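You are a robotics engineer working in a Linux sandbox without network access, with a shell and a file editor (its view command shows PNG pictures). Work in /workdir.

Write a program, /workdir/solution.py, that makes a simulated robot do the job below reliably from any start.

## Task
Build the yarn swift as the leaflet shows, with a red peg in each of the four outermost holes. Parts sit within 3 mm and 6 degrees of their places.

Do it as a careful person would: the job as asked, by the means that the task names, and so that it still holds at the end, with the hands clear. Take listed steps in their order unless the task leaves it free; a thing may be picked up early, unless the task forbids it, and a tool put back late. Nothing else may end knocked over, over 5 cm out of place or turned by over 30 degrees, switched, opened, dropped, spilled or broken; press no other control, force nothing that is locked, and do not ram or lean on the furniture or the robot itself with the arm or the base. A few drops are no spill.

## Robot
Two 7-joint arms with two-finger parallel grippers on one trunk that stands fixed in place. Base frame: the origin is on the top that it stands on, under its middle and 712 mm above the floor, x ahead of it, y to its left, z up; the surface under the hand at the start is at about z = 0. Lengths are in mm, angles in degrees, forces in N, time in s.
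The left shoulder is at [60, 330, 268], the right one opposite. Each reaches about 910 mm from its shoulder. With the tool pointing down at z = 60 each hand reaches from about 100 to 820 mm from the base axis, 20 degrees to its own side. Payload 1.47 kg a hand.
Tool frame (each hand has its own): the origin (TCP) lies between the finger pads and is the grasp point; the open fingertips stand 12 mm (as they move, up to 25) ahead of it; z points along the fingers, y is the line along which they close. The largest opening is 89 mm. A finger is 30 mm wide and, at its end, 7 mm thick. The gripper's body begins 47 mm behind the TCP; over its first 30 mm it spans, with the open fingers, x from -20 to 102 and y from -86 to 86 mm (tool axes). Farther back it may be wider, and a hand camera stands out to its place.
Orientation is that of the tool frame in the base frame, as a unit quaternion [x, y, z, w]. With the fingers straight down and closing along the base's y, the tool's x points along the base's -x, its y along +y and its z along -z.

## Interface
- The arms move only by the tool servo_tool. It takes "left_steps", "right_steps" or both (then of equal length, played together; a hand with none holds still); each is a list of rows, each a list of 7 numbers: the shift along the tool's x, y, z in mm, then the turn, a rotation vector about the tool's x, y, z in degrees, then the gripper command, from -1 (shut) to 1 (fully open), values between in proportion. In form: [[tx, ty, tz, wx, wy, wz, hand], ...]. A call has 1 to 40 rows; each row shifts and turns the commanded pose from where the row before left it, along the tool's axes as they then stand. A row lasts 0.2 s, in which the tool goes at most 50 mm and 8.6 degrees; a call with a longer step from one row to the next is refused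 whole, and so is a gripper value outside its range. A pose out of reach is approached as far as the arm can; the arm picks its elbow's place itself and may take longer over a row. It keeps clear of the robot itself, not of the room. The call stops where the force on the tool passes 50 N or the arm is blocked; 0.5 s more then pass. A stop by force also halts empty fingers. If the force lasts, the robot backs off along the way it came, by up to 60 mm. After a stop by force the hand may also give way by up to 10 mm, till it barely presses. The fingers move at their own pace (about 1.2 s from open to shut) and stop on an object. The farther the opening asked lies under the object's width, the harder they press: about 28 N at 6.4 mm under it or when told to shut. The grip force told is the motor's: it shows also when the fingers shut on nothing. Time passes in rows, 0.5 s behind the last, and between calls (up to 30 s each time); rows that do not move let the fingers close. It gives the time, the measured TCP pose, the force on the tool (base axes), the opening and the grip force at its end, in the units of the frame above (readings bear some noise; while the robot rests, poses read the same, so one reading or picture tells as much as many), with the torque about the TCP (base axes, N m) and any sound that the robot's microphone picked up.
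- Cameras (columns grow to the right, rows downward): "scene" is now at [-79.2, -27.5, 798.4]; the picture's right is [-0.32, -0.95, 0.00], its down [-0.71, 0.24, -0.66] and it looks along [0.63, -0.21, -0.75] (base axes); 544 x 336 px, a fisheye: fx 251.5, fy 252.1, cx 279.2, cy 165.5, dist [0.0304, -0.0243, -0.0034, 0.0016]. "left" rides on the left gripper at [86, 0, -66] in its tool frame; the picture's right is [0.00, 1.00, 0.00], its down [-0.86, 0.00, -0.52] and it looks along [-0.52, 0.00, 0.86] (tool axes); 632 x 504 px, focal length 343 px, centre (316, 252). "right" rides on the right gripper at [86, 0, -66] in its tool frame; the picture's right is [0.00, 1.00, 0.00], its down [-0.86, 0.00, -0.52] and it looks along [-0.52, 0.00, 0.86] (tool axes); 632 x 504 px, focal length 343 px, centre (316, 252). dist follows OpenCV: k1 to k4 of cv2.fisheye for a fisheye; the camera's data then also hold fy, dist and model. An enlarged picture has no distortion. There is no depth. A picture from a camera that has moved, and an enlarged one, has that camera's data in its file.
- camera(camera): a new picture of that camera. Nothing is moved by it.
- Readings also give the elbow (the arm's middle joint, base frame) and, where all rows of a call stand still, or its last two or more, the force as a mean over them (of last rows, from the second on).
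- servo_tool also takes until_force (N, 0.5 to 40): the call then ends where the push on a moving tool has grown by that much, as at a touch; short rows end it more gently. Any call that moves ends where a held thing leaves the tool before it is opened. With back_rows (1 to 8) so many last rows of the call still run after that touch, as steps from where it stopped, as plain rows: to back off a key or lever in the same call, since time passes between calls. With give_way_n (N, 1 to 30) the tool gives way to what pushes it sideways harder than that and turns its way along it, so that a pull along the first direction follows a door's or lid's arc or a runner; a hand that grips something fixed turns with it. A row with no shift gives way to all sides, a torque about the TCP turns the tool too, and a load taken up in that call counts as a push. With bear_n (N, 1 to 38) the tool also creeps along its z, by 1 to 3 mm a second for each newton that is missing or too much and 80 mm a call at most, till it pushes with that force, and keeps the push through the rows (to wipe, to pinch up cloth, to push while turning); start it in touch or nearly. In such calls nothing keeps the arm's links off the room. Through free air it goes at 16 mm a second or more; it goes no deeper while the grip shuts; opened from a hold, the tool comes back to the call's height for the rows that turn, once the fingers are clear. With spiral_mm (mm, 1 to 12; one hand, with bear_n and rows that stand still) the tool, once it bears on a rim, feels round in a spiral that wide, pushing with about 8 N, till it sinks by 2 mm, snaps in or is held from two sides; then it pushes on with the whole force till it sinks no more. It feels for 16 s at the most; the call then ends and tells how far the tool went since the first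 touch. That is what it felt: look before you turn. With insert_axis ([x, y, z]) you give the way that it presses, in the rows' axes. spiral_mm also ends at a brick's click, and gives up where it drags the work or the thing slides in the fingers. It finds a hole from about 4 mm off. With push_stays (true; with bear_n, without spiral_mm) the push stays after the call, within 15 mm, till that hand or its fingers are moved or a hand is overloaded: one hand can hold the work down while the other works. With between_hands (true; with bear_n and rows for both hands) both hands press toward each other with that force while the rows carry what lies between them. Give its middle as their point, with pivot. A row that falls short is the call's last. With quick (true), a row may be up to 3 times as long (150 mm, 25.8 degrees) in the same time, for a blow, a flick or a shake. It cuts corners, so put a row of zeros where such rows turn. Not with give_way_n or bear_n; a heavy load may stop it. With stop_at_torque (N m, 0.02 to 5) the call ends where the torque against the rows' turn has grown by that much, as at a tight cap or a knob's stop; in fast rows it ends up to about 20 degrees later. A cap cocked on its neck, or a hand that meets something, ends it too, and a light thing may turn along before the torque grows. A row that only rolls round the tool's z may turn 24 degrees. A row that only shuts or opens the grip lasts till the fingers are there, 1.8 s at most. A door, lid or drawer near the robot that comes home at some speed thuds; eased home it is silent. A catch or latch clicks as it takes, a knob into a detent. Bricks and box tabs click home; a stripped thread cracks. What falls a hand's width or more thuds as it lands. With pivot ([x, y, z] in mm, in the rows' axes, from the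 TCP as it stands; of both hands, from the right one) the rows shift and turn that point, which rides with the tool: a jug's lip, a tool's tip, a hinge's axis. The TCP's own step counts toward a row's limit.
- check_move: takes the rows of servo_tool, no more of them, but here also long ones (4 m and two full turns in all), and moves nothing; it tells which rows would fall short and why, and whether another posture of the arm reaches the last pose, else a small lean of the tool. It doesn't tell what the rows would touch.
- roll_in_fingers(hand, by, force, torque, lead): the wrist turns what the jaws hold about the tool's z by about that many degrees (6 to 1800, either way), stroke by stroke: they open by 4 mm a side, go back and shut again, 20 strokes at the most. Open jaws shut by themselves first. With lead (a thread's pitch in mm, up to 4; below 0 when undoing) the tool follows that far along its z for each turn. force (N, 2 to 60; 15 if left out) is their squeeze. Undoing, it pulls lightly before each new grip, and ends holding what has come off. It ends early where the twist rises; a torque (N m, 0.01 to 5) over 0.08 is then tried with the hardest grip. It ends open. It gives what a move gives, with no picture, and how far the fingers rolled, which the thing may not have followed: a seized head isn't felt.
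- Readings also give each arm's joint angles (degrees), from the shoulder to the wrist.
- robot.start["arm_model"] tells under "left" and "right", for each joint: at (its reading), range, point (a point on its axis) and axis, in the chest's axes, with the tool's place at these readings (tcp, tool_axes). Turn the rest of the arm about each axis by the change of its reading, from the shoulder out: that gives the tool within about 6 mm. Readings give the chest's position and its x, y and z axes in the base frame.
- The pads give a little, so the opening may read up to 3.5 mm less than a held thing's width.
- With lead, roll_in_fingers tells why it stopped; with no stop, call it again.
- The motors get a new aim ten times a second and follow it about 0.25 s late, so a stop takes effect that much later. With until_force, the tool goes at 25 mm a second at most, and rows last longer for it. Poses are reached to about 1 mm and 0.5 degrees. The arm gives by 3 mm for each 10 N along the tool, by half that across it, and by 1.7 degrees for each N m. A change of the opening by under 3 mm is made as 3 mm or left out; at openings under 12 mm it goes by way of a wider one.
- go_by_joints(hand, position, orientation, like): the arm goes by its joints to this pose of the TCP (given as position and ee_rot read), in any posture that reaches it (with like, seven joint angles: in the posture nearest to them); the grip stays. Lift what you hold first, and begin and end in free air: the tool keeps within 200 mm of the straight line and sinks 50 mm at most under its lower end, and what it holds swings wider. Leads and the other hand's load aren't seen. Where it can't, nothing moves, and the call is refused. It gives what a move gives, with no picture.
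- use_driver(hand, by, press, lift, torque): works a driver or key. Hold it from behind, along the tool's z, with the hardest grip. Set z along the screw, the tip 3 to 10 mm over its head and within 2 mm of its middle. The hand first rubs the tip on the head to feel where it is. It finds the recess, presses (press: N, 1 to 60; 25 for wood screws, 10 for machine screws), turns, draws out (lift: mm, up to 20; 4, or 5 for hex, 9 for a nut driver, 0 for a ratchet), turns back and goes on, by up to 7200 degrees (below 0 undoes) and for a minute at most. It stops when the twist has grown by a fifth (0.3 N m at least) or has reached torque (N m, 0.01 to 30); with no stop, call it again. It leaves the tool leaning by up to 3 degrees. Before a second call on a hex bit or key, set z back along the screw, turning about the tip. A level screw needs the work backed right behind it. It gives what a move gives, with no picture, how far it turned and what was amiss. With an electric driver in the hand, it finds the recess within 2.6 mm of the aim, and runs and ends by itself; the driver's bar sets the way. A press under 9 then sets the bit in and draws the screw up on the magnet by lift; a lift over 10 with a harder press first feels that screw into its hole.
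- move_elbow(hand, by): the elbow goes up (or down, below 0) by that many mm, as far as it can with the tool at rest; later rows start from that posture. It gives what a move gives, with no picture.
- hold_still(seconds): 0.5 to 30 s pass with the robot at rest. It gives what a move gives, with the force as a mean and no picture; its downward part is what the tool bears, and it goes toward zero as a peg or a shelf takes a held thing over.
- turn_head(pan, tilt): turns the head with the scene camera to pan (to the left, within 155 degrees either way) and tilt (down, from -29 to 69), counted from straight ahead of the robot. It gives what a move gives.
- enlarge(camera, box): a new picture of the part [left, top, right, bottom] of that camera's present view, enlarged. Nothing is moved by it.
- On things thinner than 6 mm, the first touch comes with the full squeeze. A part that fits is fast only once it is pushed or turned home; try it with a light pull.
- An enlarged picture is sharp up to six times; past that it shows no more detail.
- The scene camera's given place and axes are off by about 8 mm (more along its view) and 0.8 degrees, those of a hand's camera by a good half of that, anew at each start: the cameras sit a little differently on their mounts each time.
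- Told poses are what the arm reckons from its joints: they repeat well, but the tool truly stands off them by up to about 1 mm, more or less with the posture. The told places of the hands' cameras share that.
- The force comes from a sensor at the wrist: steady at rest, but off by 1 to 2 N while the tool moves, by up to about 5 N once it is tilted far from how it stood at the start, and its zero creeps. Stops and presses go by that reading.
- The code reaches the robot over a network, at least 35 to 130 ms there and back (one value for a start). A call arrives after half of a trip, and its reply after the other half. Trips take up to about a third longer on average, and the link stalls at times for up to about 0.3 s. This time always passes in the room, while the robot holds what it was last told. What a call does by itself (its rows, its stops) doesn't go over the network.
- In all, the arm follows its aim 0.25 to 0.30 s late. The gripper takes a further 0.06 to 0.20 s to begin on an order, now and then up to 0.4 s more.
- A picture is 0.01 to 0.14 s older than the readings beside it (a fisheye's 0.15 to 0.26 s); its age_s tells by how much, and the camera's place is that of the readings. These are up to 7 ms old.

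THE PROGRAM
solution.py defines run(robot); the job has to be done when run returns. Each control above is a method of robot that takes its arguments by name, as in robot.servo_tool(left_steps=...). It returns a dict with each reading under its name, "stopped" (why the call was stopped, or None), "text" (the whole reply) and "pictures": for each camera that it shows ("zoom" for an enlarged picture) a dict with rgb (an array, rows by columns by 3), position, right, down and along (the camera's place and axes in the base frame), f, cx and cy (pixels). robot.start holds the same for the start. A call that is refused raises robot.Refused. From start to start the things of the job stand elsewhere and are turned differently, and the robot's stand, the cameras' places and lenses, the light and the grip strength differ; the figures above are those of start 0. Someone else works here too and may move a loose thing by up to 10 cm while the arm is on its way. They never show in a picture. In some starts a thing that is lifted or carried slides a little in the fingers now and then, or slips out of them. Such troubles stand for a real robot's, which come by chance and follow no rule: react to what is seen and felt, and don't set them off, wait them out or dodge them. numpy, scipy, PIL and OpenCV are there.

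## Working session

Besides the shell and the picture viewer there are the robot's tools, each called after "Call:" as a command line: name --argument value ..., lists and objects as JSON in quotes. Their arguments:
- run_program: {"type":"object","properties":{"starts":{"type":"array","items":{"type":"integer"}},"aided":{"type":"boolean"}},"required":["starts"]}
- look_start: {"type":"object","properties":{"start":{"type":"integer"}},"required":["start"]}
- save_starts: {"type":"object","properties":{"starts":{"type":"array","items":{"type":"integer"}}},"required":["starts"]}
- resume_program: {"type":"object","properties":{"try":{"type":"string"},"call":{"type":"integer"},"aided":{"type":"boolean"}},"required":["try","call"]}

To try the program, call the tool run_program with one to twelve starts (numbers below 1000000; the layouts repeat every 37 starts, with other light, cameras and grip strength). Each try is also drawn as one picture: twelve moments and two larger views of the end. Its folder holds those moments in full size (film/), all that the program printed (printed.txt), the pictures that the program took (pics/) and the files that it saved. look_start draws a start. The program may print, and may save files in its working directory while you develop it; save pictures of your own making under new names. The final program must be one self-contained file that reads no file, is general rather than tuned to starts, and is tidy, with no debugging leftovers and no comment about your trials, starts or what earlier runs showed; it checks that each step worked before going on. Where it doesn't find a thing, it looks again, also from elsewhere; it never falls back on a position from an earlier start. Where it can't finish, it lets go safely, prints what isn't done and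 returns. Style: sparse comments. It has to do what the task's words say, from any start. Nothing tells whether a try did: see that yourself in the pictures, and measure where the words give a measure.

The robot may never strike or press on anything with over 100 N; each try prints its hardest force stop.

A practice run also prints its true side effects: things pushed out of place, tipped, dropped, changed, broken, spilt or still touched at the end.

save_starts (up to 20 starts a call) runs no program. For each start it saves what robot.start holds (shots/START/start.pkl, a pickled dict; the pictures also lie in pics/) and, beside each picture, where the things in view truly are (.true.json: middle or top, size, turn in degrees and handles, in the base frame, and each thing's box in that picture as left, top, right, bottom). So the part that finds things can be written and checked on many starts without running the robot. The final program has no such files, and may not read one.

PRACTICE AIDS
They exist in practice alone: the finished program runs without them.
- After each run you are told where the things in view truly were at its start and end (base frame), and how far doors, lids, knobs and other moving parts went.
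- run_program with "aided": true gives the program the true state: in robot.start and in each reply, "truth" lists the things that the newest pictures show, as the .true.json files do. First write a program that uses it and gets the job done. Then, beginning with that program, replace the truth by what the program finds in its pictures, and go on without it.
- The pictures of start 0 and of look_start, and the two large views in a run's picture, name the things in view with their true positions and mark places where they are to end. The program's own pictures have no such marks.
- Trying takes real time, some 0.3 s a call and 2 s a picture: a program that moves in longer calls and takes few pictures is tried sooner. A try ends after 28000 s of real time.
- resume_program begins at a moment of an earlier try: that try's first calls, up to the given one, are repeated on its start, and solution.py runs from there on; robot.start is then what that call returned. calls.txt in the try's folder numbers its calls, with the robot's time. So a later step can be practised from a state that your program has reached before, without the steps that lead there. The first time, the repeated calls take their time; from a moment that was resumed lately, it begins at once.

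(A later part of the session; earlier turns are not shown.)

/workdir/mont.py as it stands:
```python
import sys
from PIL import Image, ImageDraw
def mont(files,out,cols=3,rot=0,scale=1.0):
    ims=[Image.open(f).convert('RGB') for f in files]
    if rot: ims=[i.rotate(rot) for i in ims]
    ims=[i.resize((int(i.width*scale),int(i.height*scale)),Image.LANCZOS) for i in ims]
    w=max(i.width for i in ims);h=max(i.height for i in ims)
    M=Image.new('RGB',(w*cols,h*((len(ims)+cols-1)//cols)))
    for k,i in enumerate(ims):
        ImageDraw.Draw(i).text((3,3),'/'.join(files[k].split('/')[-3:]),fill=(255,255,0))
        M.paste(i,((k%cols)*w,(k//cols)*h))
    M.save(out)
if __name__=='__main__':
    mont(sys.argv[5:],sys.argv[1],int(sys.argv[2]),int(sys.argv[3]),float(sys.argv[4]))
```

Call:
run_program --starts '[209,210,211,212,213,214,215,216,217,218,219,220]'

```text
start 209: the program ran to its end; ended at 487 s after 346 calls; force stops 0; side effects: none; picture: runs/107_start209/film.png
truly, at the start (base frame, mm): swift cross foot middle [400.0, -14.0, 18.0], turned 136.0 degrees; swift collar middle [369.0, -288.0, 17.0], turned 112.0 degrees; plain swift arm middle [148.0, -103.0, 15.0], turned 91.0 degrees; teal swift arm middle [150.0, -545.0, 15.0], turned -90.0 degrees; swift peg middle [255.0, -580.0, 53.0], turned -90.0 degrees; swift peg middle [255.0, -665.0, 53.0], turned -90.0 degrees; swift peg middle [345.0, -580.0, 53.0], turned -90.0 degrees; swift peg middle [345.0, -665.0, 53.0], turned -90.0 degrees; felt pen middle [612.0, -95.0, 302.0], turned 50.0 degrees; felt pen middle [612.0, -124.0, 298.0], turned 56.0 degrees; jute pouch middle [635.0, -93.0, 310.0], turned -90.0 degrees; felt pen middle [629.0, -113.0, 295.0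], turned -165.0 degrees; sealed crayon case middle [625.0, 137.0, 422.0], turned -90.0 degrees; twine roll middle [624.0, -333.0, 322.0], turned -90.0 degrees; twine roll middle [624.0, -333.0, 246.0], turned -90.0 degrees; yarn swift leaflet middle [510.0, -350.0, 133.0], turned -90.0 degrees
truly, at the end (base frame, mm): swift cross foot middle [285.0, -350.0, 18.0], turned -180.0 degrees; swift spindle middle [285.0, -350.0, 54.0], turned -148.0 degrees; swift collar middle [285.0, -350.0, 41.0], turned 90.0 degrees; plain swift arm middle [286.0, -350.0, 61.0], turned -45.0 degrees; teal swift arm middle [286.0, -350.0, 61.0], turned 45.0 degrees; swift peg middle [403.0, -234.0, 101.0], turned -15.0 degrees; swift peg middle [402.0, -466.0, 101.0], turned -45.0 degrees; swift peg middle [169.0, -466.0, 101.0], turned -105.0 degrees; swift peg middle [170.0, -233.0, 101.0], turned 0.0 degrees; coloured pencil middle [610.0, -701.0, 308.0], turned -133.0 degrees; coloured pencil middle [610.0, -720.0, 308.0], turned -146.0 degrees; coloured pencil middle [617.0, -670.0, 307.0], turned 117.0 degrees; coloured pencil middle [616.0, -728.0, 307.0], turned -155.0 degrees; paper towel roll middle [590.0, 433.0, 302.0], turned 90.0 degrees; jute pouch middle [635.0, -692.0, 310.0], turned -90.0 degrees; coloured pencil middle [654.0, -683.0, 310.0], turned -10.0 degrees
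truly, parts that move: left socket flap turns from 0 (shut) to 95 (open) degrees: -0 at the start, -0 to -0 on the way, -0 at the end
The yarn swift is built.

start 210: the program ran to its end; ended at 533 s after 384 calls; force stops 0; side effects: none; picture: runs/107_start210/film.png
truly, at the start (base frame, mm): swift cross foot middle [367.0, -15.0, 18.0], turned -132.0 degrees; swift spindle middle [255.0, -50.0, 50.0], turned -90.0 degrees; swift collar middle [214.0, -315.0, 17.0], turned 43.0 degrees; plain swift arm middle [150.0, -155.0, 15.0], turned -90.0 degrees; teal swift arm middle [150.0, -545.0, 15.0], turned -90.0 degrees; swift peg middle [255.0, -580.0, 53.0], turned -90.0 degrees; swift peg middle [255.0, -665.0, 53.0], turned -90.0 degrees; swift peg middle [345.0, -580.0, 53.0], turned -90.0 degrees; swift peg middle [345.0, -665.0, 53.0], turned -90.0 degrees; jute pouch middle [635.0, -93.0, 310.0], turned -90.0 degrees; sealed crayon case middle [625.0, 136.0, 422.0], turned -90.0 degrees; twine roll middle [623.0, -333.0, 246.0], turned -90.0 degrees; yarn swift leaflet middle [510.0, -350.0, 133.0], turned -90.0 degrees; twine roll middle [623.0, -333.0, 322.0], turned -90.0 degrees; twine roll middle [623.0, -397.0, 246.0], turned -90.0 degrees; big clear tub middle [623.0, -397.0, 296.0], turned -90.0 degrees
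truly, at the end (base frame, mm): swift cross foot middle [284.0, -350.0, 18.0], turned 180.0 degrees; swift spindle middle [284.0, -350.0, 54.0], turned -150.0 degrees; swift collar middle [283.0, -350.0, 41.0], turned 46.0 degrees; plain swift arm middle [283.0, -350.0, 61.0], turned 135.0 degrees; teal swift arm middle [283.0, -350.0, 61.0], turned 45.0 degrees; swift peg middle [401.0, -234.0, 101.0], turned -15.0 degrees; swift peg middle [399.0, -467.0, 101.0], turned -45.0 degrees; swift peg middle [166.0, -465.0, 101.0], turned -106.0 degrees; swift peg middle [168.0, -232.0, 101.0], turned -1.0 degrees; coloured pencil middle [610.0, -701.0, 308.0], turned -133.0 degrees; coloured pencil middle [610.0, -721.0, 308.0], turned -146.0 degrees; coloured pencil middle [617.0, -671.0, 307.0], turned 117.0 degrees; coloured pencil middle [616.0, -728.0, 307.0], turned -155.0 degrees; paper towel roll middle [590.0, 433.0, 302.0], turned 90.0 degrees; jute pouch middle [635.0, -692.0, 310.0], turned -90.0 degrees; coloured pencil middle [654.0, -683.0, 310.0], turned -10.0 degrees
truly, parts that move: left socket flap turns from 0 (shut) to 95 (open) degrees: -0 at the start, -0 to -0 on the way, -0 at the end
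The yarn swift is built.

start 211: the program ran to its end; ended at 565 s after 415 calls; force stops 0; side effects: none; picture: runs/107_start211/film.png
truly, at the start (base frame, mm): swift cross foot middle [301.0, 136.0, 17.0], turned 179.0 degrees; swift collar middle [285.0, 2.0, 17.0], turned 122.0 degrees; plain swift arm middle [150.0, -55.0, 15.0], turned -90.0 degrees; teal swift arm middle [178.0, -528.0, 15.0], turned -80.0 degrees; swift peg middle [255.0, -480.0, 53.0], turned -90.0 degrees; swift peg middle [255.0, -565.0, 53.0], turned -90.0 degrees; swift peg middle [345.0, -480.0, 53.0], turned -90.0 degrees; swift peg middle [345.0, -565.0, 53.0], turned -90.0 degrees; jute pouch middle [635.0, 7.0, 310.0], turned -90.0 degrees; twine roll middle [624.0, -233.0, 246.0], turned -90.0 degrees; yarn swift leaflet middle [510.0, -250.0, 133.0], turned -90.0 degrees; twine roll middle [624.0, -233.0, 322.0], turned -90.0 degrees; twine roll middle [624.0, -297.0, 246.0], turned -90.0 degrees; big clear tub middle [624.0, -297.0, 296.0], turned -90.0 degrees; twine roll middle [624.0, -297.0, 322.0], turned -90.0 degrees; swift bottom foot middle [285.0, -250.0, 18.0], turned -90.0 degrees
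truly, at the end (base frame, mm): swift cross foot middle [284.0, -249.0, 18.0], turned -180.0 degrees; swift spindle middle [283.0, -249.0, 54.0], turned -122.0 degrees; swift collar middle [283.0, -248.0, 41.0], turned 92.0 degrees; plain swift arm middle [283.0, -248.0, 61.0], turned 136.0 degrees; teal swift arm middle [284.0, -249.0, 61.0], turned 46.0 degrees; swift peg middle [398.0, -130.0, 101.0], turned -14.0 degrees; swift peg middle [165.0, -133.0, 101.0], turned 16.0 degrees; swift peg middle [401.0, -363.0, 101.0], turned -60.0 degrees; felt pen middle [612.0, 20.0, 302.0], turned -99.0 degrees; felt pen middle [612.0, 5.0, 302.0], turned 50.0 degrees; felt pen middle [612.0, -24.0, 298.0], turned 56.0 degrees; paper towel roll middle [590.0, 533.0, 302.0], turned 90.0 degrees; jute pouch middle [635.0, 7.0, 310.0], turned -90.0 degrees; sealed crayon case middle [625.0, 237.0, 422.0], turned -90.0 degrees; twine roll middle [624.0, -233.0, 322.0], turned -90.0 degrees; twine roll middle [624.0, -233.0, 246.0], turned -90.0 degrees
truly, parts that move: left socket flap turns from 0 (shut) to 95 (open) degrees: -0 at the start, -0 to -0 on the way, -0 at the end
Looking again: the cross foot isn't where it was seen
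The yarn swift is built.

start 212: the program ran to its end; ended at 503 s after 356 calls; force stops 0; side effects: none; picture: runs/107_start212/film.png
truly, at the start (base frame, mm): swift cross foot middle [377.0, 211.0, 17.0], turned -86.0 degrees; swift spindle middle [255.0, 150.0, 50.0], turned -90.0 degrees; swift collar middle [246.0, 89.0, 17.0], turned 101.0 degrees; plain swift arm middle [150.0, 45.0, 15.0], turned -90.0 degrees; teal swift arm middle [171.0, -465.0, 15.0], turned -98.0 degrees; swift peg middle [255.0, -380.0, 53.0], turned -90.0 degrees; swift peg middle [255.0, -465.0, 53.0], turned -90.0 degrees; swift peg middle [345.0, -380.0, 53.0], turned -90.0 degrees; swift peg middle [345.0, -465.0, 53.0], turned -90.0 degrees; felt pen middle [612.0, 76.0, 298.0], turned 56.0 degrees; felt pen middle [612.0, 105.0, 302.0], turned 50.0 degrees; felt pen middle [629.0, 87.0, 295.0], turned -165.0 degrees; felt pen middle [612.0, 120.0, 302.0], turned -99.0 degrees; felt pen middle [613.0, 136.0, 298.0], turned -100.0 degrees; twine roll middle [624.0, -133.0, 322.0], turned -90.0 degrees; jute pouch middle [635.0, 107.0, 310.0], turned -90.0 degrees
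truly, at the end (base frame, mm): swift cross foot middle [285.0, -150.0, 18.0], turned 180.0 degrees; swift spindle middle [285.0, -150.0, 54.0], turned -120.0 degrees; swift collar middle [285.0, -150.0, 41.0], turned 90.0 degrees; plain swift arm middle [284.0, -150.0, 61.0], turned 135.0 degrees; teal swift arm middle [284.0, -150.0, 61.0], turned 45.0 degrees; swift peg middle [401.0, -34.0, 101.0], turned -30.0 degrees; swift peg middle [168.0, -34.0, 101.0], turned 15.0 degrees; swift peg middle [168.0, -267.0, 101.0], turned -45.0 degrees; swift peg middle [401.0, -266.0, 101.0], turned -60.0 degrees; felt pen middle [613.0, 136.0, 298.0], turned -100.0 degrees; felt pen middle [612.0, 120.0, 302.0], turned -99.0 degrees; felt pen middle [612.0, 105.0, 302.0], turned 50.0 degrees; felt pen middle [612.0, 76.0, 298.0], turned 56.0 degrees; jute pouch middle [635.0, 107.0, 310.0], turned -90.0 degrees; sealed crayon case middle [625.0, 337.0, 422.0], turned -90.0 degrees; paper towel roll middle [590.0, 633.0, 302.0], turned 90.0 degrees
The yarn swift is built.

start 213: the program ran to its end; ended at 498 s after 367 calls; force stops 0; side effects: none; picture: runs/107_start213/film.png
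truly, at the start (base frame, mm): swift cross foot middle [397.0, 70.0, 17.0], turned 9.0 degrees; swift spindle middle [255.0, 50.0, 50.0], turned -90.0 degrees; swift collar middle [323.0, -46.0, 17.0], turned 104.0 degrees; plain swift arm middle [150.0, -55.0, 15.0], turned -90.0 degrees; teal swift arm middle [202.0, -414.0, 15.0], turned -177.0 degrees; swift peg middle [255.0, -480.0, 53.0], turned -90.0 degrees; swift peg middle [255.0, -565.0, 53.0], turned -90.0 degrees; swift peg middle [345.0, -565.0, 53.0], turned -90.0 degrees; felt pen middle [612.0, 5.0, 302.0], turned 50.0 degrees; felt pen middle [612.0, 20.0, 302.0], turned -99.0 degrees; felt pen middle [613.0, 36.0, 298.0], turned -100.0 degrees; jute pouch middle [635.0, 7.0, 310.0], turned -90.0 degrees; felt pen middle [623.0, 42.0, 298.0], turned 55.0 degrees; twine roll middle [623.0, -233.0, 246.0], turned -90.0 degrees; twine roll middle [623.0, -233.0, 322.0], turned -90.0 degrees; yarn swift leaflet middle [510.0, -250.0, 133.0], turned -90.0 degrees
truly, at the end (base frame, mm): swift cross foot middle [285.0, -250.0, 18.0], turned 0.0 degrees; swift spindle middle [284.0, -249.0, 54.0], turned -135.0 degrees; swift collar middle [285.0, -250.0, 41.0], turned 88.0 degrees; plain swift arm middle [284.0, -249.0, 61.0], turned 135.0 degrees; teal swift arm middle [284.0, -249.0, 61.0], turned -136.0 degrees; swift peg middle [403.0, -134.0, 101.0], turned -16.0 degrees; swift peg middle [169.0, -131.0, 101.0], turned 15.0 degrees; swift peg middle [400.0, -366.0, 101.0], turned -61.0 degrees; felt pen middle [612.0, 20.0, 302.0], turned -99.0 degrees; felt pen middle [612.0, 5.0, 302.0], turned 50.0 degrees; felt pen middle [612.0, -24.0, 298.0], turned 56.0 degrees; jute pouch middle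 [635.0, 7.0, 310.0], turned -90.0 degrees; paper towel roll middle [590.0, 533.0, 302.0], turned 90.0 degrees; sealed crayon case middle [625.0, 236.0, 422.0], turned -90.0 degrees; twine roll middle [623.0, -233.0, 322.0], turned -90.0 degrees; twine roll middle [623.0, -233.0, 246.0], turned -90.0 degrees
truly, parts that move: left socket flap turns from 0 (shut) to 95 (open) degrees: -0 at the start, -0 to -0 on the way, -0 at the end
The yarn swift is built.

start 214: the program ran to its end; ended at 567 s after 391 calls; force stops 0; side effects: none; picture: runs/107_start214/film.png
truly, at the start (base frame, mm): swift cross foot middle [383.0, 81.0, 18.0], turned -116.0 degrees; swift spindle middle [255.0, 50.0, 50.0], turned -90.0 degrees; swift collar middle [371.0, -169.0, 17.0], turned 33.0 degrees; plain swift arm middle [158.0, 9.0, 15.0], turned 75.0 degrees; teal swift arm middle [182.0, -571.0, 15.0], turned 91.0 degrees; swift peg middle [255.0, -480.0, 53.0], turned -90.0 degrees; swift peg middle [255.0, -565.0, 53.0], turned -90.0 degrees; swift peg middle [345.0, -480.0, 53.0], turned -90.0 degrees; swift peg middle [345.0, -565.0, 53.0], turned -90.0 degrees; jute pouch middle [635.0, 7.0, 310.0], turned -90.0 degrees; twine roll middle [623.0, -233.0, 322.0], turned -90.0 degrees; twine roll middle [623.0, -233.0, 246.0], turned -90.0 degrees; yarn swift leaflet middle [510.0, -250.0, 133.0], turned -90.0 degrees; big clear tub middle [623.0, -297.0, 296.0], turned -90.0 degrees; twine roll middle [623.0, -297.0, 322.0], turned -90.0 degrees; twine roll middle [623.0, -297.0, 246.0], turned -90.0 degrees
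truly, at the end (base frame, mm): swift cross foot middle [285.0, -250.0, 18.0], turned 180.0 degrees; swift spindle middle [285.0, -250.0, 54.0], turned -135.0 degrees; swift collar middle [285.0, -250.0, 41.0], turned 1.0 degrees; plain swift arm middle [286.0, -250.0, 61.0], turned -45.0 degrees; teal swift arm middle [285.0, -250.0, 61.0], turned -136.0 degrees; swift peg middle [403.0, -134.0, 101.0], turned -15.0 degrees; swift peg middle [170.0, -133.0, 101.0], turned 15.0 degrees; swift peg middle [402.0, -368.0, 101.0], turned -61.0 degrees; felt pen middle [612.0, 20.0, 302.0], turned -99.0 degrees; felt pen middle [612.0, 5.0, 302.0], turned 50.0 degrees; felt pen middle [612.0, -24.0, 298.0], turned 56.0 degrees; jute pouch middle [635.0, 7.0, 310.0], turned -90.0 degrees; paper towel roll middle [590.0, 533.0, 302.0], turned 90.0 degrees; sealed crayon case middle [625.0, 236.0, 422.0], turned -90.0 degrees; twine roll middle [623.0, -233.0, 246.0], turned -90.0 degrees; left socket flap middle [579.0, 500.0, 4.0], turned to -0.0 degrees (shut 0.0, open 95.0)
truly, parts that move: left socket flap turns from 0 (shut) to 95 (open) degrees: -0 at the start, -0 to -0 on the way, -0 at the end
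Looking again: stopped in row 4 (right hand): the held thing left the tool; the commanded pose is now the measured one
The yarn swift is built.

start 215: the program ran to its end; ended at 577 s after 422 calls; force stops 0; side effects: none; picture: runs/107_start215/film.png
truly, at the start (base frame, mm): swift cross foot middle [416.0, 194.0, 17.0], turned -169.0 degrees; swift spindle middle [255.0, 150.0, 50.0], turned -90.0 degrees; swift collar middle [211.0, 242.0, 15.0], turned -115.0 degrees; plain swift arm middle [150.0, 45.0, 15.0], turned -90.0 degrees; teal swift arm middle [175.0, -461.0, 15.0], turned -102.0 degrees; swift peg middle [255.0, -380.0, 53.0], turned -90.0 degrees; swift peg middle [255.0, -465.0, 53.0], turned -90.0 degrees; swift peg middle [345.0, -380.0, 53.0], turned -90.0 degrees; swift peg middle [345.0, -465.0, 53.0], turned -90.0 degrees; twine roll middle [623.0, -133.0, 322.0], turned -90.0 degrees; twine roll middle [623.0, -133.0, 246.0], turned -90.0 degrees; yarn swift leaflet middle [510.0, -150.0, 133.0], turned -90.0 degrees; felt pen middle [612.0, 120.0, 302.0], turned -99.0 degrees; felt pen middle [613.0, 136.0, 298.0], turned -100.0 degrees; big clear tub middle [623.0, -197.0, 296.0], turned -90.0 degrees; jute pouch middle [635.0, 107.0, 310.0], turned -90.0 degrees
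truly, at the end (base frame, mm): swift cross foot middle [285.0, -151.0, 18.0], turned -180.0 degrees; swift spindle middle [285.0, -150.0, 54.0], turned -123.0 degrees; swift collar middle [285.0, -151.0, 41.0], turned -133.0 degrees; plain swift arm middle [286.0, -150.0, 61.0], turned 134.0 degrees; teal swift arm middle [286.0, -150.0, 61.0], turned 45.0 degrees; swift peg middle [402.0, -34.0, 101.0], turned -32.0 degrees; swift peg middle [170.0, -33.0, 101.0], turned 15.0 degrees; swift peg middle [169.0, -267.0, 101.0], turned -45.0 degrees; swift peg middle [401.0, -268.0, 101.0], turned -61.0 degrees; felt pen middle [613.0, 136.0, 298.0], turned -100.0 degrees; felt pen middle [612.0, 120.0, 302.0], turned -99.0 degrees; felt pen middle [612.0, 105.0, 302.0], turned 50.0 degrees; felt pen middle [612.0, 76.0, 298.0], turned 56.0 degrees; jute pouch middle [635.0, 107.0, 310.0], turned -90.0 degrees; sealed crayon case middle [625.0, 336.0, 422.0], turned -90.0 degrees; paper towel roll middle [590.0, 633.0, 302.0], turned 90.0 degrees
Looking again: there is no way to the collar
Looking again: stopped in row 10 (right hand): the held thing left the tool; the commanded pose is now the measured one
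The yarn swift is built.

start 216: the program ran to its end; ended at 524 s after 390 calls; force stops 0; side effects: none; picture: runs/107_start216/film.png
truly, at the start (base frame, mm): swift cross foot middle [385.0, -7.0, 18.0], turned 131.0 degrees; swift spindle middle [255.0, -50.0, 50.0], turned -90.0 degrees; swift collar middle [355.0, -335.0, 17.0], turned 102.0 degrees; plain swift arm middle [150.0, -155.0, 15.0], turned -90.0 degrees; teal swift arm middle [150.0, -545.0, 15.0], turned -90.0 degrees; swift peg middle [255.0, -580.0, 53.0], turned -90.0 degrees; swift peg middle [255.0, -665.0, 53.0], turned -90.0 degrees; swift peg middle [345.0, -580.0, 53.0], turned -90.0 degrees; swift peg middle [345.0, -665.0, 53.0], turned -90.0 degrees; jute pouch middle [635.0, -93.0, 310.0], turned -90.0 degrees; sealed crayon case middle [625.0, 136.0, 422.0], turned -90.0 degrees; twine roll middle [623.0, -333.0, 322.0], turned -90.0 degrees; twine roll middle [623.0, -333.0, 246.0], turned -90.0 degrees; yarn swift leaflet middle [510.0, -350.0, 133.0], turned -90.0 degrees; twine roll middle [623.0, -397.0, 322.0], turned -90.0 degrees; big tub lid middle [623.0, -397.0, 394.0], turned -90.0 degrees
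truly, at the end (base frame, mm): swift cross foot middle [283.0, -348.0, 18.0], turned 0.0 degrees; swift spindle middle [283.0, -348.0, 54.0], turned -146.0 degrees; swift collar middle [283.0, -348.0, 41.0], turned 92.0 degrees; plain swift arm middle [283.0, -348.0, 61.0], turned 135.0 degrees; teal swift arm middle [284.0, -348.0, 61.0], turned 44.0 degrees; swift peg middle [402.0, -233.0, 101.0], turned -15.0 degrees; swift peg middle [400.0, -465.0, 101.0], turned -45.0 degrees; swift peg middle [166.0, -463.0, 101.0], turned -106.0 degrees; swift peg middle [167.0, -231.0, 101.0], turned -1.0 degrees; coloured pencil middle [610.0, -663.0, 308.0], turned -167.0 degrees; coloured pencil middle [610.0, -701.0, 308.0], turned -133.0 degrees; coloured pencil middle [610.0, -721.0, 308.0], turned -146.0 degrees; coloured pencil middle [617.0, -671.0, 307.0], turned 117.0 degrees; coloured pencil middle [616.0, -728.0, 307.0], turned -155.0 degrees; paper towel roll middle [590.0, 433.0, 302.0], turned 90.0 degrees; coloured pencil middle [623.0, -714.0, 305.0], turned 143.0 degrees
truly, parts that move: left socket flap turns from 0 (shut) to 95 (open) degrees: -0 at the start, -0 to -0 on the way, -0 at the end
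The yarn swift is built.

start 217: the program ran to its end; ended at 495 s after 353 calls; force stops 0; side effects: none; picture: runs/107_start217/film.png
truly, at the start (base frame, mm): swift cross foot middle [397.0, 3.0, 18.0], turned -123.0 degrees; swift spindle middle [255.0, -50.0, 50.0], turned -90.0 degrees; swift collar middle [346.0, -403.0, 17.0], turned 3.0 degrees; plain swift arm middle [150.0, -155.0, 15.0], turned -90.0 degrees; teal swift arm middle [153.0, -607.0, 15.0], turned 71.0 degrees; swift peg middle [255.0, -580.0, 53.0], turned -90.0 degrees; swift peg middle [255.0, -665.0, 53.0], turned -90.0 degrees; swift peg middle [345.0, -580.0, 53.0], turned -90.0 degrees; swift peg middle [345.0, -665.0, 53.0], turned -90.0 degrees; felt pen middle [613.0, -64.0, 298.0], turned -100.0 degrees; felt pen middle [612.0, -80.0, 302.0], turned -99.0 degrees; felt pen middle [612.0, -95.0, 302.0], turned 50.0 degrees; felt pen middle [625.0, -99.0, 298.0], turned -103.0 degrees; felt pen middle [612.0, -124.0, 298.0], turned 56.0 degrees; jute pouch middle [635.0, -93.0, 310.0], turned -90.0 degrees; felt pen middle [629.0, -113.0, 295.0], turned -165.0 degrees
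truly, at the end (base frame, mm): swift cross foot middle [285.0, -350.0, 18.0], turned -180.0 degrees; swift spindle middle [286.0, -349.0, 54.0], turned -149.0 degrees; swift collar middle [285.0, -349.0, 41.0], turned -1.0 degrees; plain swift arm middle [286.0, -349.0, 61.0], turned 135.0 degrees; teal swift arm middle [286.0, -349.0, 61.0], turned -135.0 degrees; swift peg middle [404.0, -234.0, 101.0], turned -15.0 degrees; swift peg middle [403.0, -465.0, 101.0], turned -42.0 degrees; swift peg middle [169.0, -465.0, 101.0], turned -106.0 degrees; swift peg middle [169.0, -233.0, 101.0], turned 0.0 degrees; coloured pencil middle [610.0, -701.0, 308.0], turned -133.0 degrees; coloured pencil middle [610.0, -720.0, 308.0], turned -146.0 degrees; coloured pencil middle [617.0, -670.0, 307.0], turned 117.0 degrees; paper towel roll middle [590.0, 433.0, 302.0], turned 90.0 degrees; coloured pencil middle [616.0, -728.0, 307.0], turned -155.0 degrees; jute pouch middle [635.0, -692.0, 310.0], turned -90.0 degrees; coloured pencil middle [654.0, -683.0, 310.0], turned -10.0 degrees
truly, parts that move: left socket flap turns from 0 (shut) to 95 (open) degrees: -0 at the start, -0 to -0 on the way, -0 at the end
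The yarn swift is built.

start 218: the program ran to its end; ended at 508 s after 352 calls; force stops 0; side effects: none; picture: runs/107_start218/film.png
truly, at the start (base frame, mm): swift cross foot middle [337.0, -48.0, 18.0], turned -79.0 degrees; swift spindle middle [255.0, -50.0, 50.0], turned -90.0 degrees; swift collar middle [224.0, -179.0, 17.0], turned 41.0 degrees; plain swift arm middle [150.0, -155.0, 15.0], turned -90.0 degrees; teal swift arm middle [150.0, -545.0, 15.0], turned -90.0 degrees; swift peg middle [255.0, -580.0, 53.0], turned -90.0 degrees; swift peg middle [255.0, -665.0, 53.0], turned -90.0 degrees; swift peg middle [345.0, -580.0, 53.0], turned -90.0 degrees; swift peg middle [345.0, -665.0, 53.0], turned -90.0 degrees; jute pouch middle [635.0, -93.0, 310.0], turned -90.0 degrees; sealed crayon case middle [625.0, 137.0, 422.0], turned -90.0 degrees; twine roll middle [624.0, -333.0, 246.0], turned -90.0 degrees; yarn swift leaflet middle [510.0, -350.0, 133.0], turned -90.0 degrees; twine roll middle [624.0, -333.0, 322.0], turned -90.0 degrees; twine roll middle [624.0, -397.0, 246.0], turned -90.0 degrees; big clear tub middle [624.0, -397.0, 296.0], turned -90.0 degrees
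truly, at the end (base frame, mm): swift cross foot middle [285.0, -350.0, 18.0], turned 180.0 degrees; swift spindle middle [284.0, -349.0, 54.0], turned -150.0 degrees; swift collar middle [284.0, -349.0, 41.0], turned -1.0 degrees; plain swift arm middle [284.0, -349.0, 61.0], turned 134.0 degrees; teal swift arm middle [284.0, -349.0, 61.0], turned 44.0 degrees; swift peg middle [402.0, -235.0, 101.0], turned -16.0 degrees; swift peg middle [399.0, -467.0, 101.0], turned -45.0 degrees; swift peg middle [166.0, -464.0, 101.0], turned -106.0 degrees; swift peg middle [168.0, -231.0, 101.0], turned 1.0 degrees; coloured pencil middle [610.0, -663.0, 308.0], turned -167.0 degrees; coloured pencil middle [610.0, -701.0, 308.0], turned -133.0 degrees; coloured pencil middle [610.0, -720.0, 308.0], turned -146.0 degrees; coloured pencil middle [617.0, -670.0, 307.0], turned 117.0 degrees; coloured pencil middle [616.0, -728.0, 307.0], turned -155.0 degrees; paper towel roll middle [590.0, 433.0, 302.0], turned 90.0 degrees; jute pouch middle [635.0, -692.0, 310.0], turned -90.0 degrees
truly, parts that move: left socket flap turns from 0 (shut) to 95 (open) degrees: -0 at the start, -0 to -0 on the way, -0 at the end
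The yarn swift is built.

start 219: the program ran to its end; ended at 512 s after 354 calls; force stops 0; side effects: none; picture: runs/107_start219/film.png
truly, at the start (base frame, mm): swift cross foot middle [370.0, 6.0, 18.0], turned 42.0 degrees; swift spindle middle [255.0, -50.0, 50.0], turned -90.0 degrees; swift collar middle [355.0, -265.0, 17.0], turned 74.0 degrees; plain swift arm middle [150.0, -155.0, 15.0], turned -90.0 degrees; teal swift arm middle [150.0, -545.0, 15.0], turned -90.0 degrees; swift peg middle [255.0, -580.0, 53.0], turned -90.0 degrees; swift peg middle [255.0, -665.0, 53.0], turned -90.0 degrees; swift peg middle [345.0, -580.0, 53.0], turned -90.0 degrees; swift peg middle [345.0, -665.0, 53.0], turned -90.0 degrees; jute pouch middle [635.0, -93.0, 310.0], turned -90.0 degrees; sealed crayon case middle [625.0, 137.0, 422.0], turned -90.0 degrees; twine roll middle [624.0, -333.0, 246.0], turned -90.0 degrees; yarn swift leaflet middle [510.0, -350.0, 133.0], turned -90.0 degrees; twine roll middle [624.0, -333.0, 322.0], turned -90.0 degrees; twine roll middle [624.0, -397.0, 246.0], turned -90.0 degrees; big clear tub middle [624.0, -397.0, 296.0], turned -90.0 degrees
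truly, at the end (base frame, mm): swift cross foot middle [285.0, -350.0, 18.0], turned 0.0 degrees; swift spindle middle [285.0, -350.0, 54.0], turned -150.0 degrees; swift collar middle [285.0, -350.0, 41.0], turned 89.0 degrees; plain swift arm middle [285.0, -350.0, 61.0], turned 135.0 degrees; teal swift arm middle [285.0, -350.0, 61.0], turned 44.0 degrees; swift peg middle [402.0, -235.0, 101.0], turned -16.0 degrees; swift peg middle [400.0, -468.0, 101.0], turned -46.0 degrees; swift peg middle [169.0, -233.0, 101.0], turned 0.0 degrees; coloured pencil middle [610.0, -701.0, 308.0], turned -133.0 degrees; coloured pencil middle [617.0, -670.0, 307.0], turned 117.0 degrees; coloured pencil middle [616.0, -728.0, 307.0], turned -155.0 degrees; paper towel roll middle [590.0, 433.0, 302.0], turned 90.0 degrees; jute pouch middle [635.0, -692.0, 310.0], turned -90.0 degrees; coloured pencil middle [654.0, -683.0, 310.0], turned -10.0 degrees; felt pen middle [612.0, -882.0, 305.0], turned -52.0 degrees; felt pen middle [628.0, -875.0, 299.0], turned -117.0 degrees
truly, parts that move: left socket flap turns from 0 (shut) to 95 (open) degrees: -0 at the start, -0 to -0 on the way, -0 at the end
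The yarn swift is built.

start 220: the program ran to its end; ended at 619 s after 452 calls; force stops 0; side effects: none; picture: runs/107_start220/film.png
truly, at the start (base frame, mm): swift cross foot middle [334.0, -32.0, 18.0], turned -95.0 degrees; swift collar middle [370.0, -286.0, 17.0], turned -57.0 degrees; plain swift arm middle [169.0, -94.0, 15.0], turned -102.0 degrees; teal swift arm middle [149.0, -569.0, 15.0], turned -86.0 degrees; swift peg middle [255.0, -580.0, 53.0], turned -90.0 degrees; swift peg middle [255.0, -665.0, 53.0], turned -90.0 degrees; swift peg middle [345.0, -580.0, 53.0], turned -90.0 degrees; swift peg middle [345.0, -665.0, 53.0], turned -90.0 degrees; felt pen middle [612.0, -124.0, 298.0], turned 56.0 degrees; jute pouch middle [635.0, -93.0, 310.0], turned -90.0 degrees; felt pen middle [629.0, -113.0, 295.0], turned -165.0 degrees; sealed crayon case middle [625.0, 137.0, 422.0], turned -90.0 degrees; twine roll middle [624.0, -333.0, 246.0], turned -90.0 degrees; twine roll middle [624.0, -333.0, 322.0], turned -90.0 degrees; yarn swift leaflet middle [510.0, -350.0, 133.0], turned -90.0 degrees; twine roll middle [624.0, -397.0, 246.0], turned -90.0 degrees
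truly, at the end (base frame, mm): swift cross foot middle [294.0, -349.0, 18.0], turned -179.0 degrees; swift spindle middle [294.0, -348.0, 54.0], turned -146.0 degrees; swift collar middle [294.0, -348.0, 41.0], turned -46.0 degrees; plain swift arm middle [294.0, -348.0, 61.0], turned 136.0 degrees; teal swift arm middle [294.0, -347.0, 61.0], turned -134.0 degrees; swift peg middle [409.0, -229.0, 101.0], turned -30.0 degrees; swift peg middle [412.0, -463.0, 101.0], turned -45.0 degrees; swift peg middle [179.0, -465.0, 101.0], turned -106.0 degrees; swift peg middle [176.0, -233.0, 101.0], turned 13.0 degrees; coloured pencil middle [610.0, -701.0, 308.0], turned -133.0 degrees; coloured pencil middle [617.0, -670.0, 307.0], turned 117.0 degrees; coloured pencil middle [616.0, -728.0, 307.0], turned -155.0 degrees; coloured pencil middle [623.0, -714.0, 305.0], turned 143.0 degrees; paper towel roll middle [590.0, 433.0, 302.0], turned 90.0 degrees; jute pouch middle [635.0, -692.0, 310.0], turned -90.0 degrees; coloured pencil middle [654.0, -683.0, 310.0], turned -10.0 degrees
truly, parts that move: left socket flap turns from 0 (shut) to 95 (open) degrees: -0 at the start, -0 to -0 on the way, -0 at the end
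Looking again: the swift isn't as it was seen
The yarn swift is built.
```

```bash
cd /workdir; cmp solution.py dev/final_107.py; for s in 211 213 214 216 219 220; do mkdir -p keep/107_$s; cp -r runs/107_start$s/* keep/107_$s/; done; F=""; for s in 211 213 214 219; do F="$F $(ls keep/107_$s/pics/*_right.png | sort -t/ -k4 -n | tail -3 | head -2 | tr '\n' ' ')"; done; python mont.py /tmp/m4.png 4 0 0.6 $F
```

```text
(no output)
```

View /tmp/m4.png

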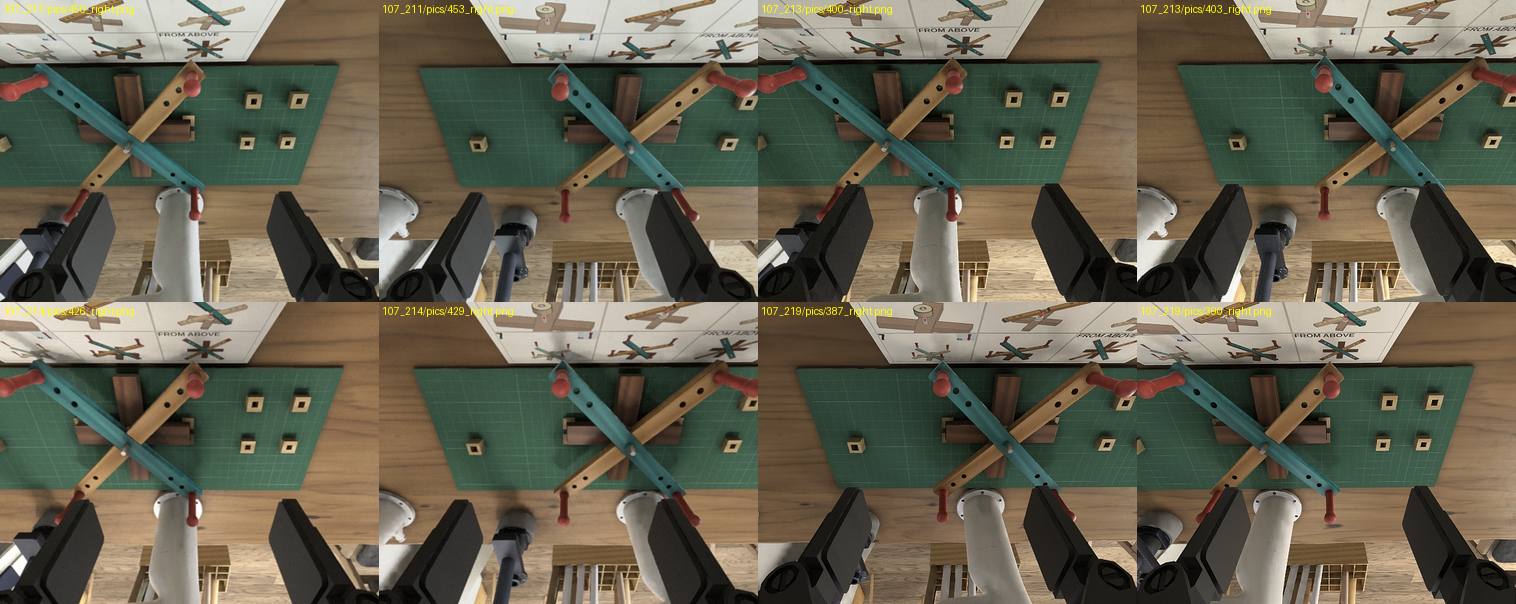

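View /workdir/runs/107_start220/film.png

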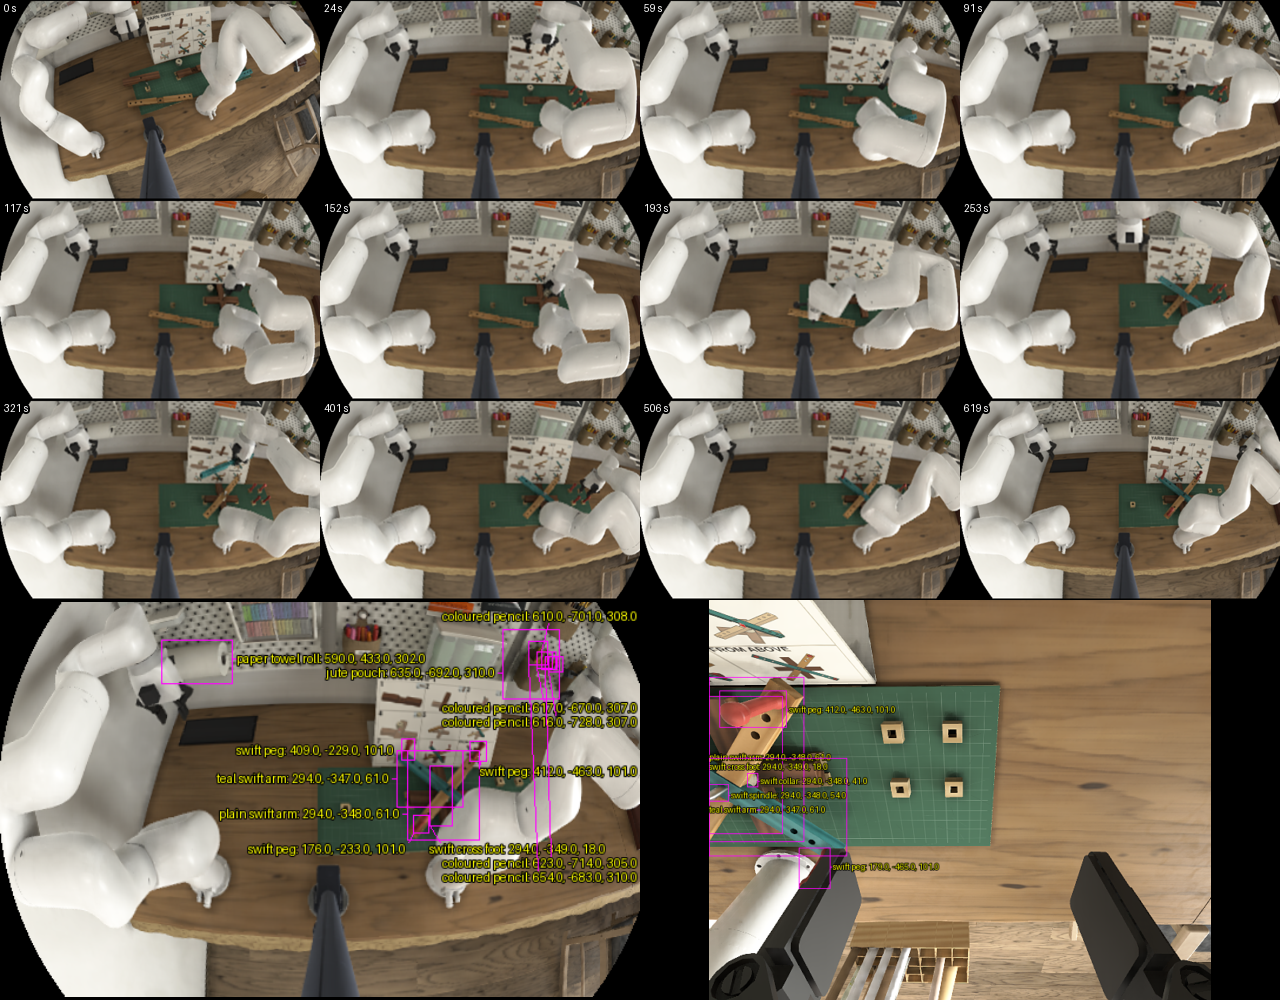

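```bash
cd /workdir; cmp solution.py dev/final_107.py && echo same; ls keep | grep 107; ls runs/107* | head -40; sed -n 1,80p dev/rp.py
```

```text
same
107_211
107_213
107_214
107_216
107_219
107_220
runs/107_start209:
calls.txt
film
film.png
pics
printed.txt
solution.py

runs/107_start210:
calls.txt
film
film.png
pics
printed.txt
solution.py

runs/107_start211:
calls.txt
film
film.png
pics
printed.txt
solution.py

runs/107_start212:
calls.txt
film
film.png
pics
printed.txt
solution.py

runs/107_start213:
calls.txt
film
film.png
pics
printed.txt
solution.py

"""offline access to an unaided run's pictures: j, V = replay('168')"""
exec(open('/workdir/dev/common.py').read())
import json
def replay(s,hand='right'):
    D=f'/workdir/keep/{s}/'
    rob=FakeRobot(); j=Job(rob); rd=dict(rob.start)
    j.arm=Arm(rob,hand,rd); j.idle=Arm(rob,'left' if hand=='right' else 'right',rd)
    def V(n,opening=88.7):
        f=(glob.glob(D+'%03d_*.json'%n)+glob.glob(D+'pics/%03d_*.json'%n))[0]
        p=json.load(open(f)); p['rgb']=cv2.imread(f[:-4]+'png')[...,::-1].copy()
        axes=np.column_stack([p[k] for k in ('right','down','along')]); R=axes@CAMERA_MOUNT[:3,:3].T
        v=View(p,j.arm.mount_error,np.array(p['position'])-R@CAMERA_MOUNT[:3,3],opening); v.id=n; return v
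    c=D+'cal.pkl'
    if not os.path.exists(c):
        N=sorted(int(os.path.basename(f).split('_')[0]) for f in glob.glob(D+f'*_{hand}.json')+glob.glob(D+f'pics/*_{hand}.json'))[1:]
        far=[V(n) for n in N[:4]]; near=iter([V(n) for n in N[4:7]])
        j.board,share=mat_in_views(far); j.furnish()
        j.go=lambda e: True; j.arm.raise_elbow=lambda:0; j.arm.look=lambda: next(near)
        assert j.calibrate(far)
        del j.go
        j.tint=np.median(np.vstack([v.tones[is_green(v.tones)] for v in far]),0)
        pickle.dump((j.board,j.arm.mount_error,j.tint),open(c,'wb'))
    j.board,m,j.tint=pickle.load(open(c,'rb')); j.arm.mount_error[:]=m; j.furnish(); j.list_parts()
    return j,V
```

```bash
cd /workdir; ls keep/107_220 | head -30; ls keep/107_220/pics | wc -l; cat keep/107_220/printed.txt | head -60; wc -l keep/107_220/calls.txt
```

```text
calls.txt
film
film.png
pics
printed.txt
solution.py
398
Looking again: the swift isn't as it was seen
The yarn swift is built.
452 keep/107_220/calls.txt
```

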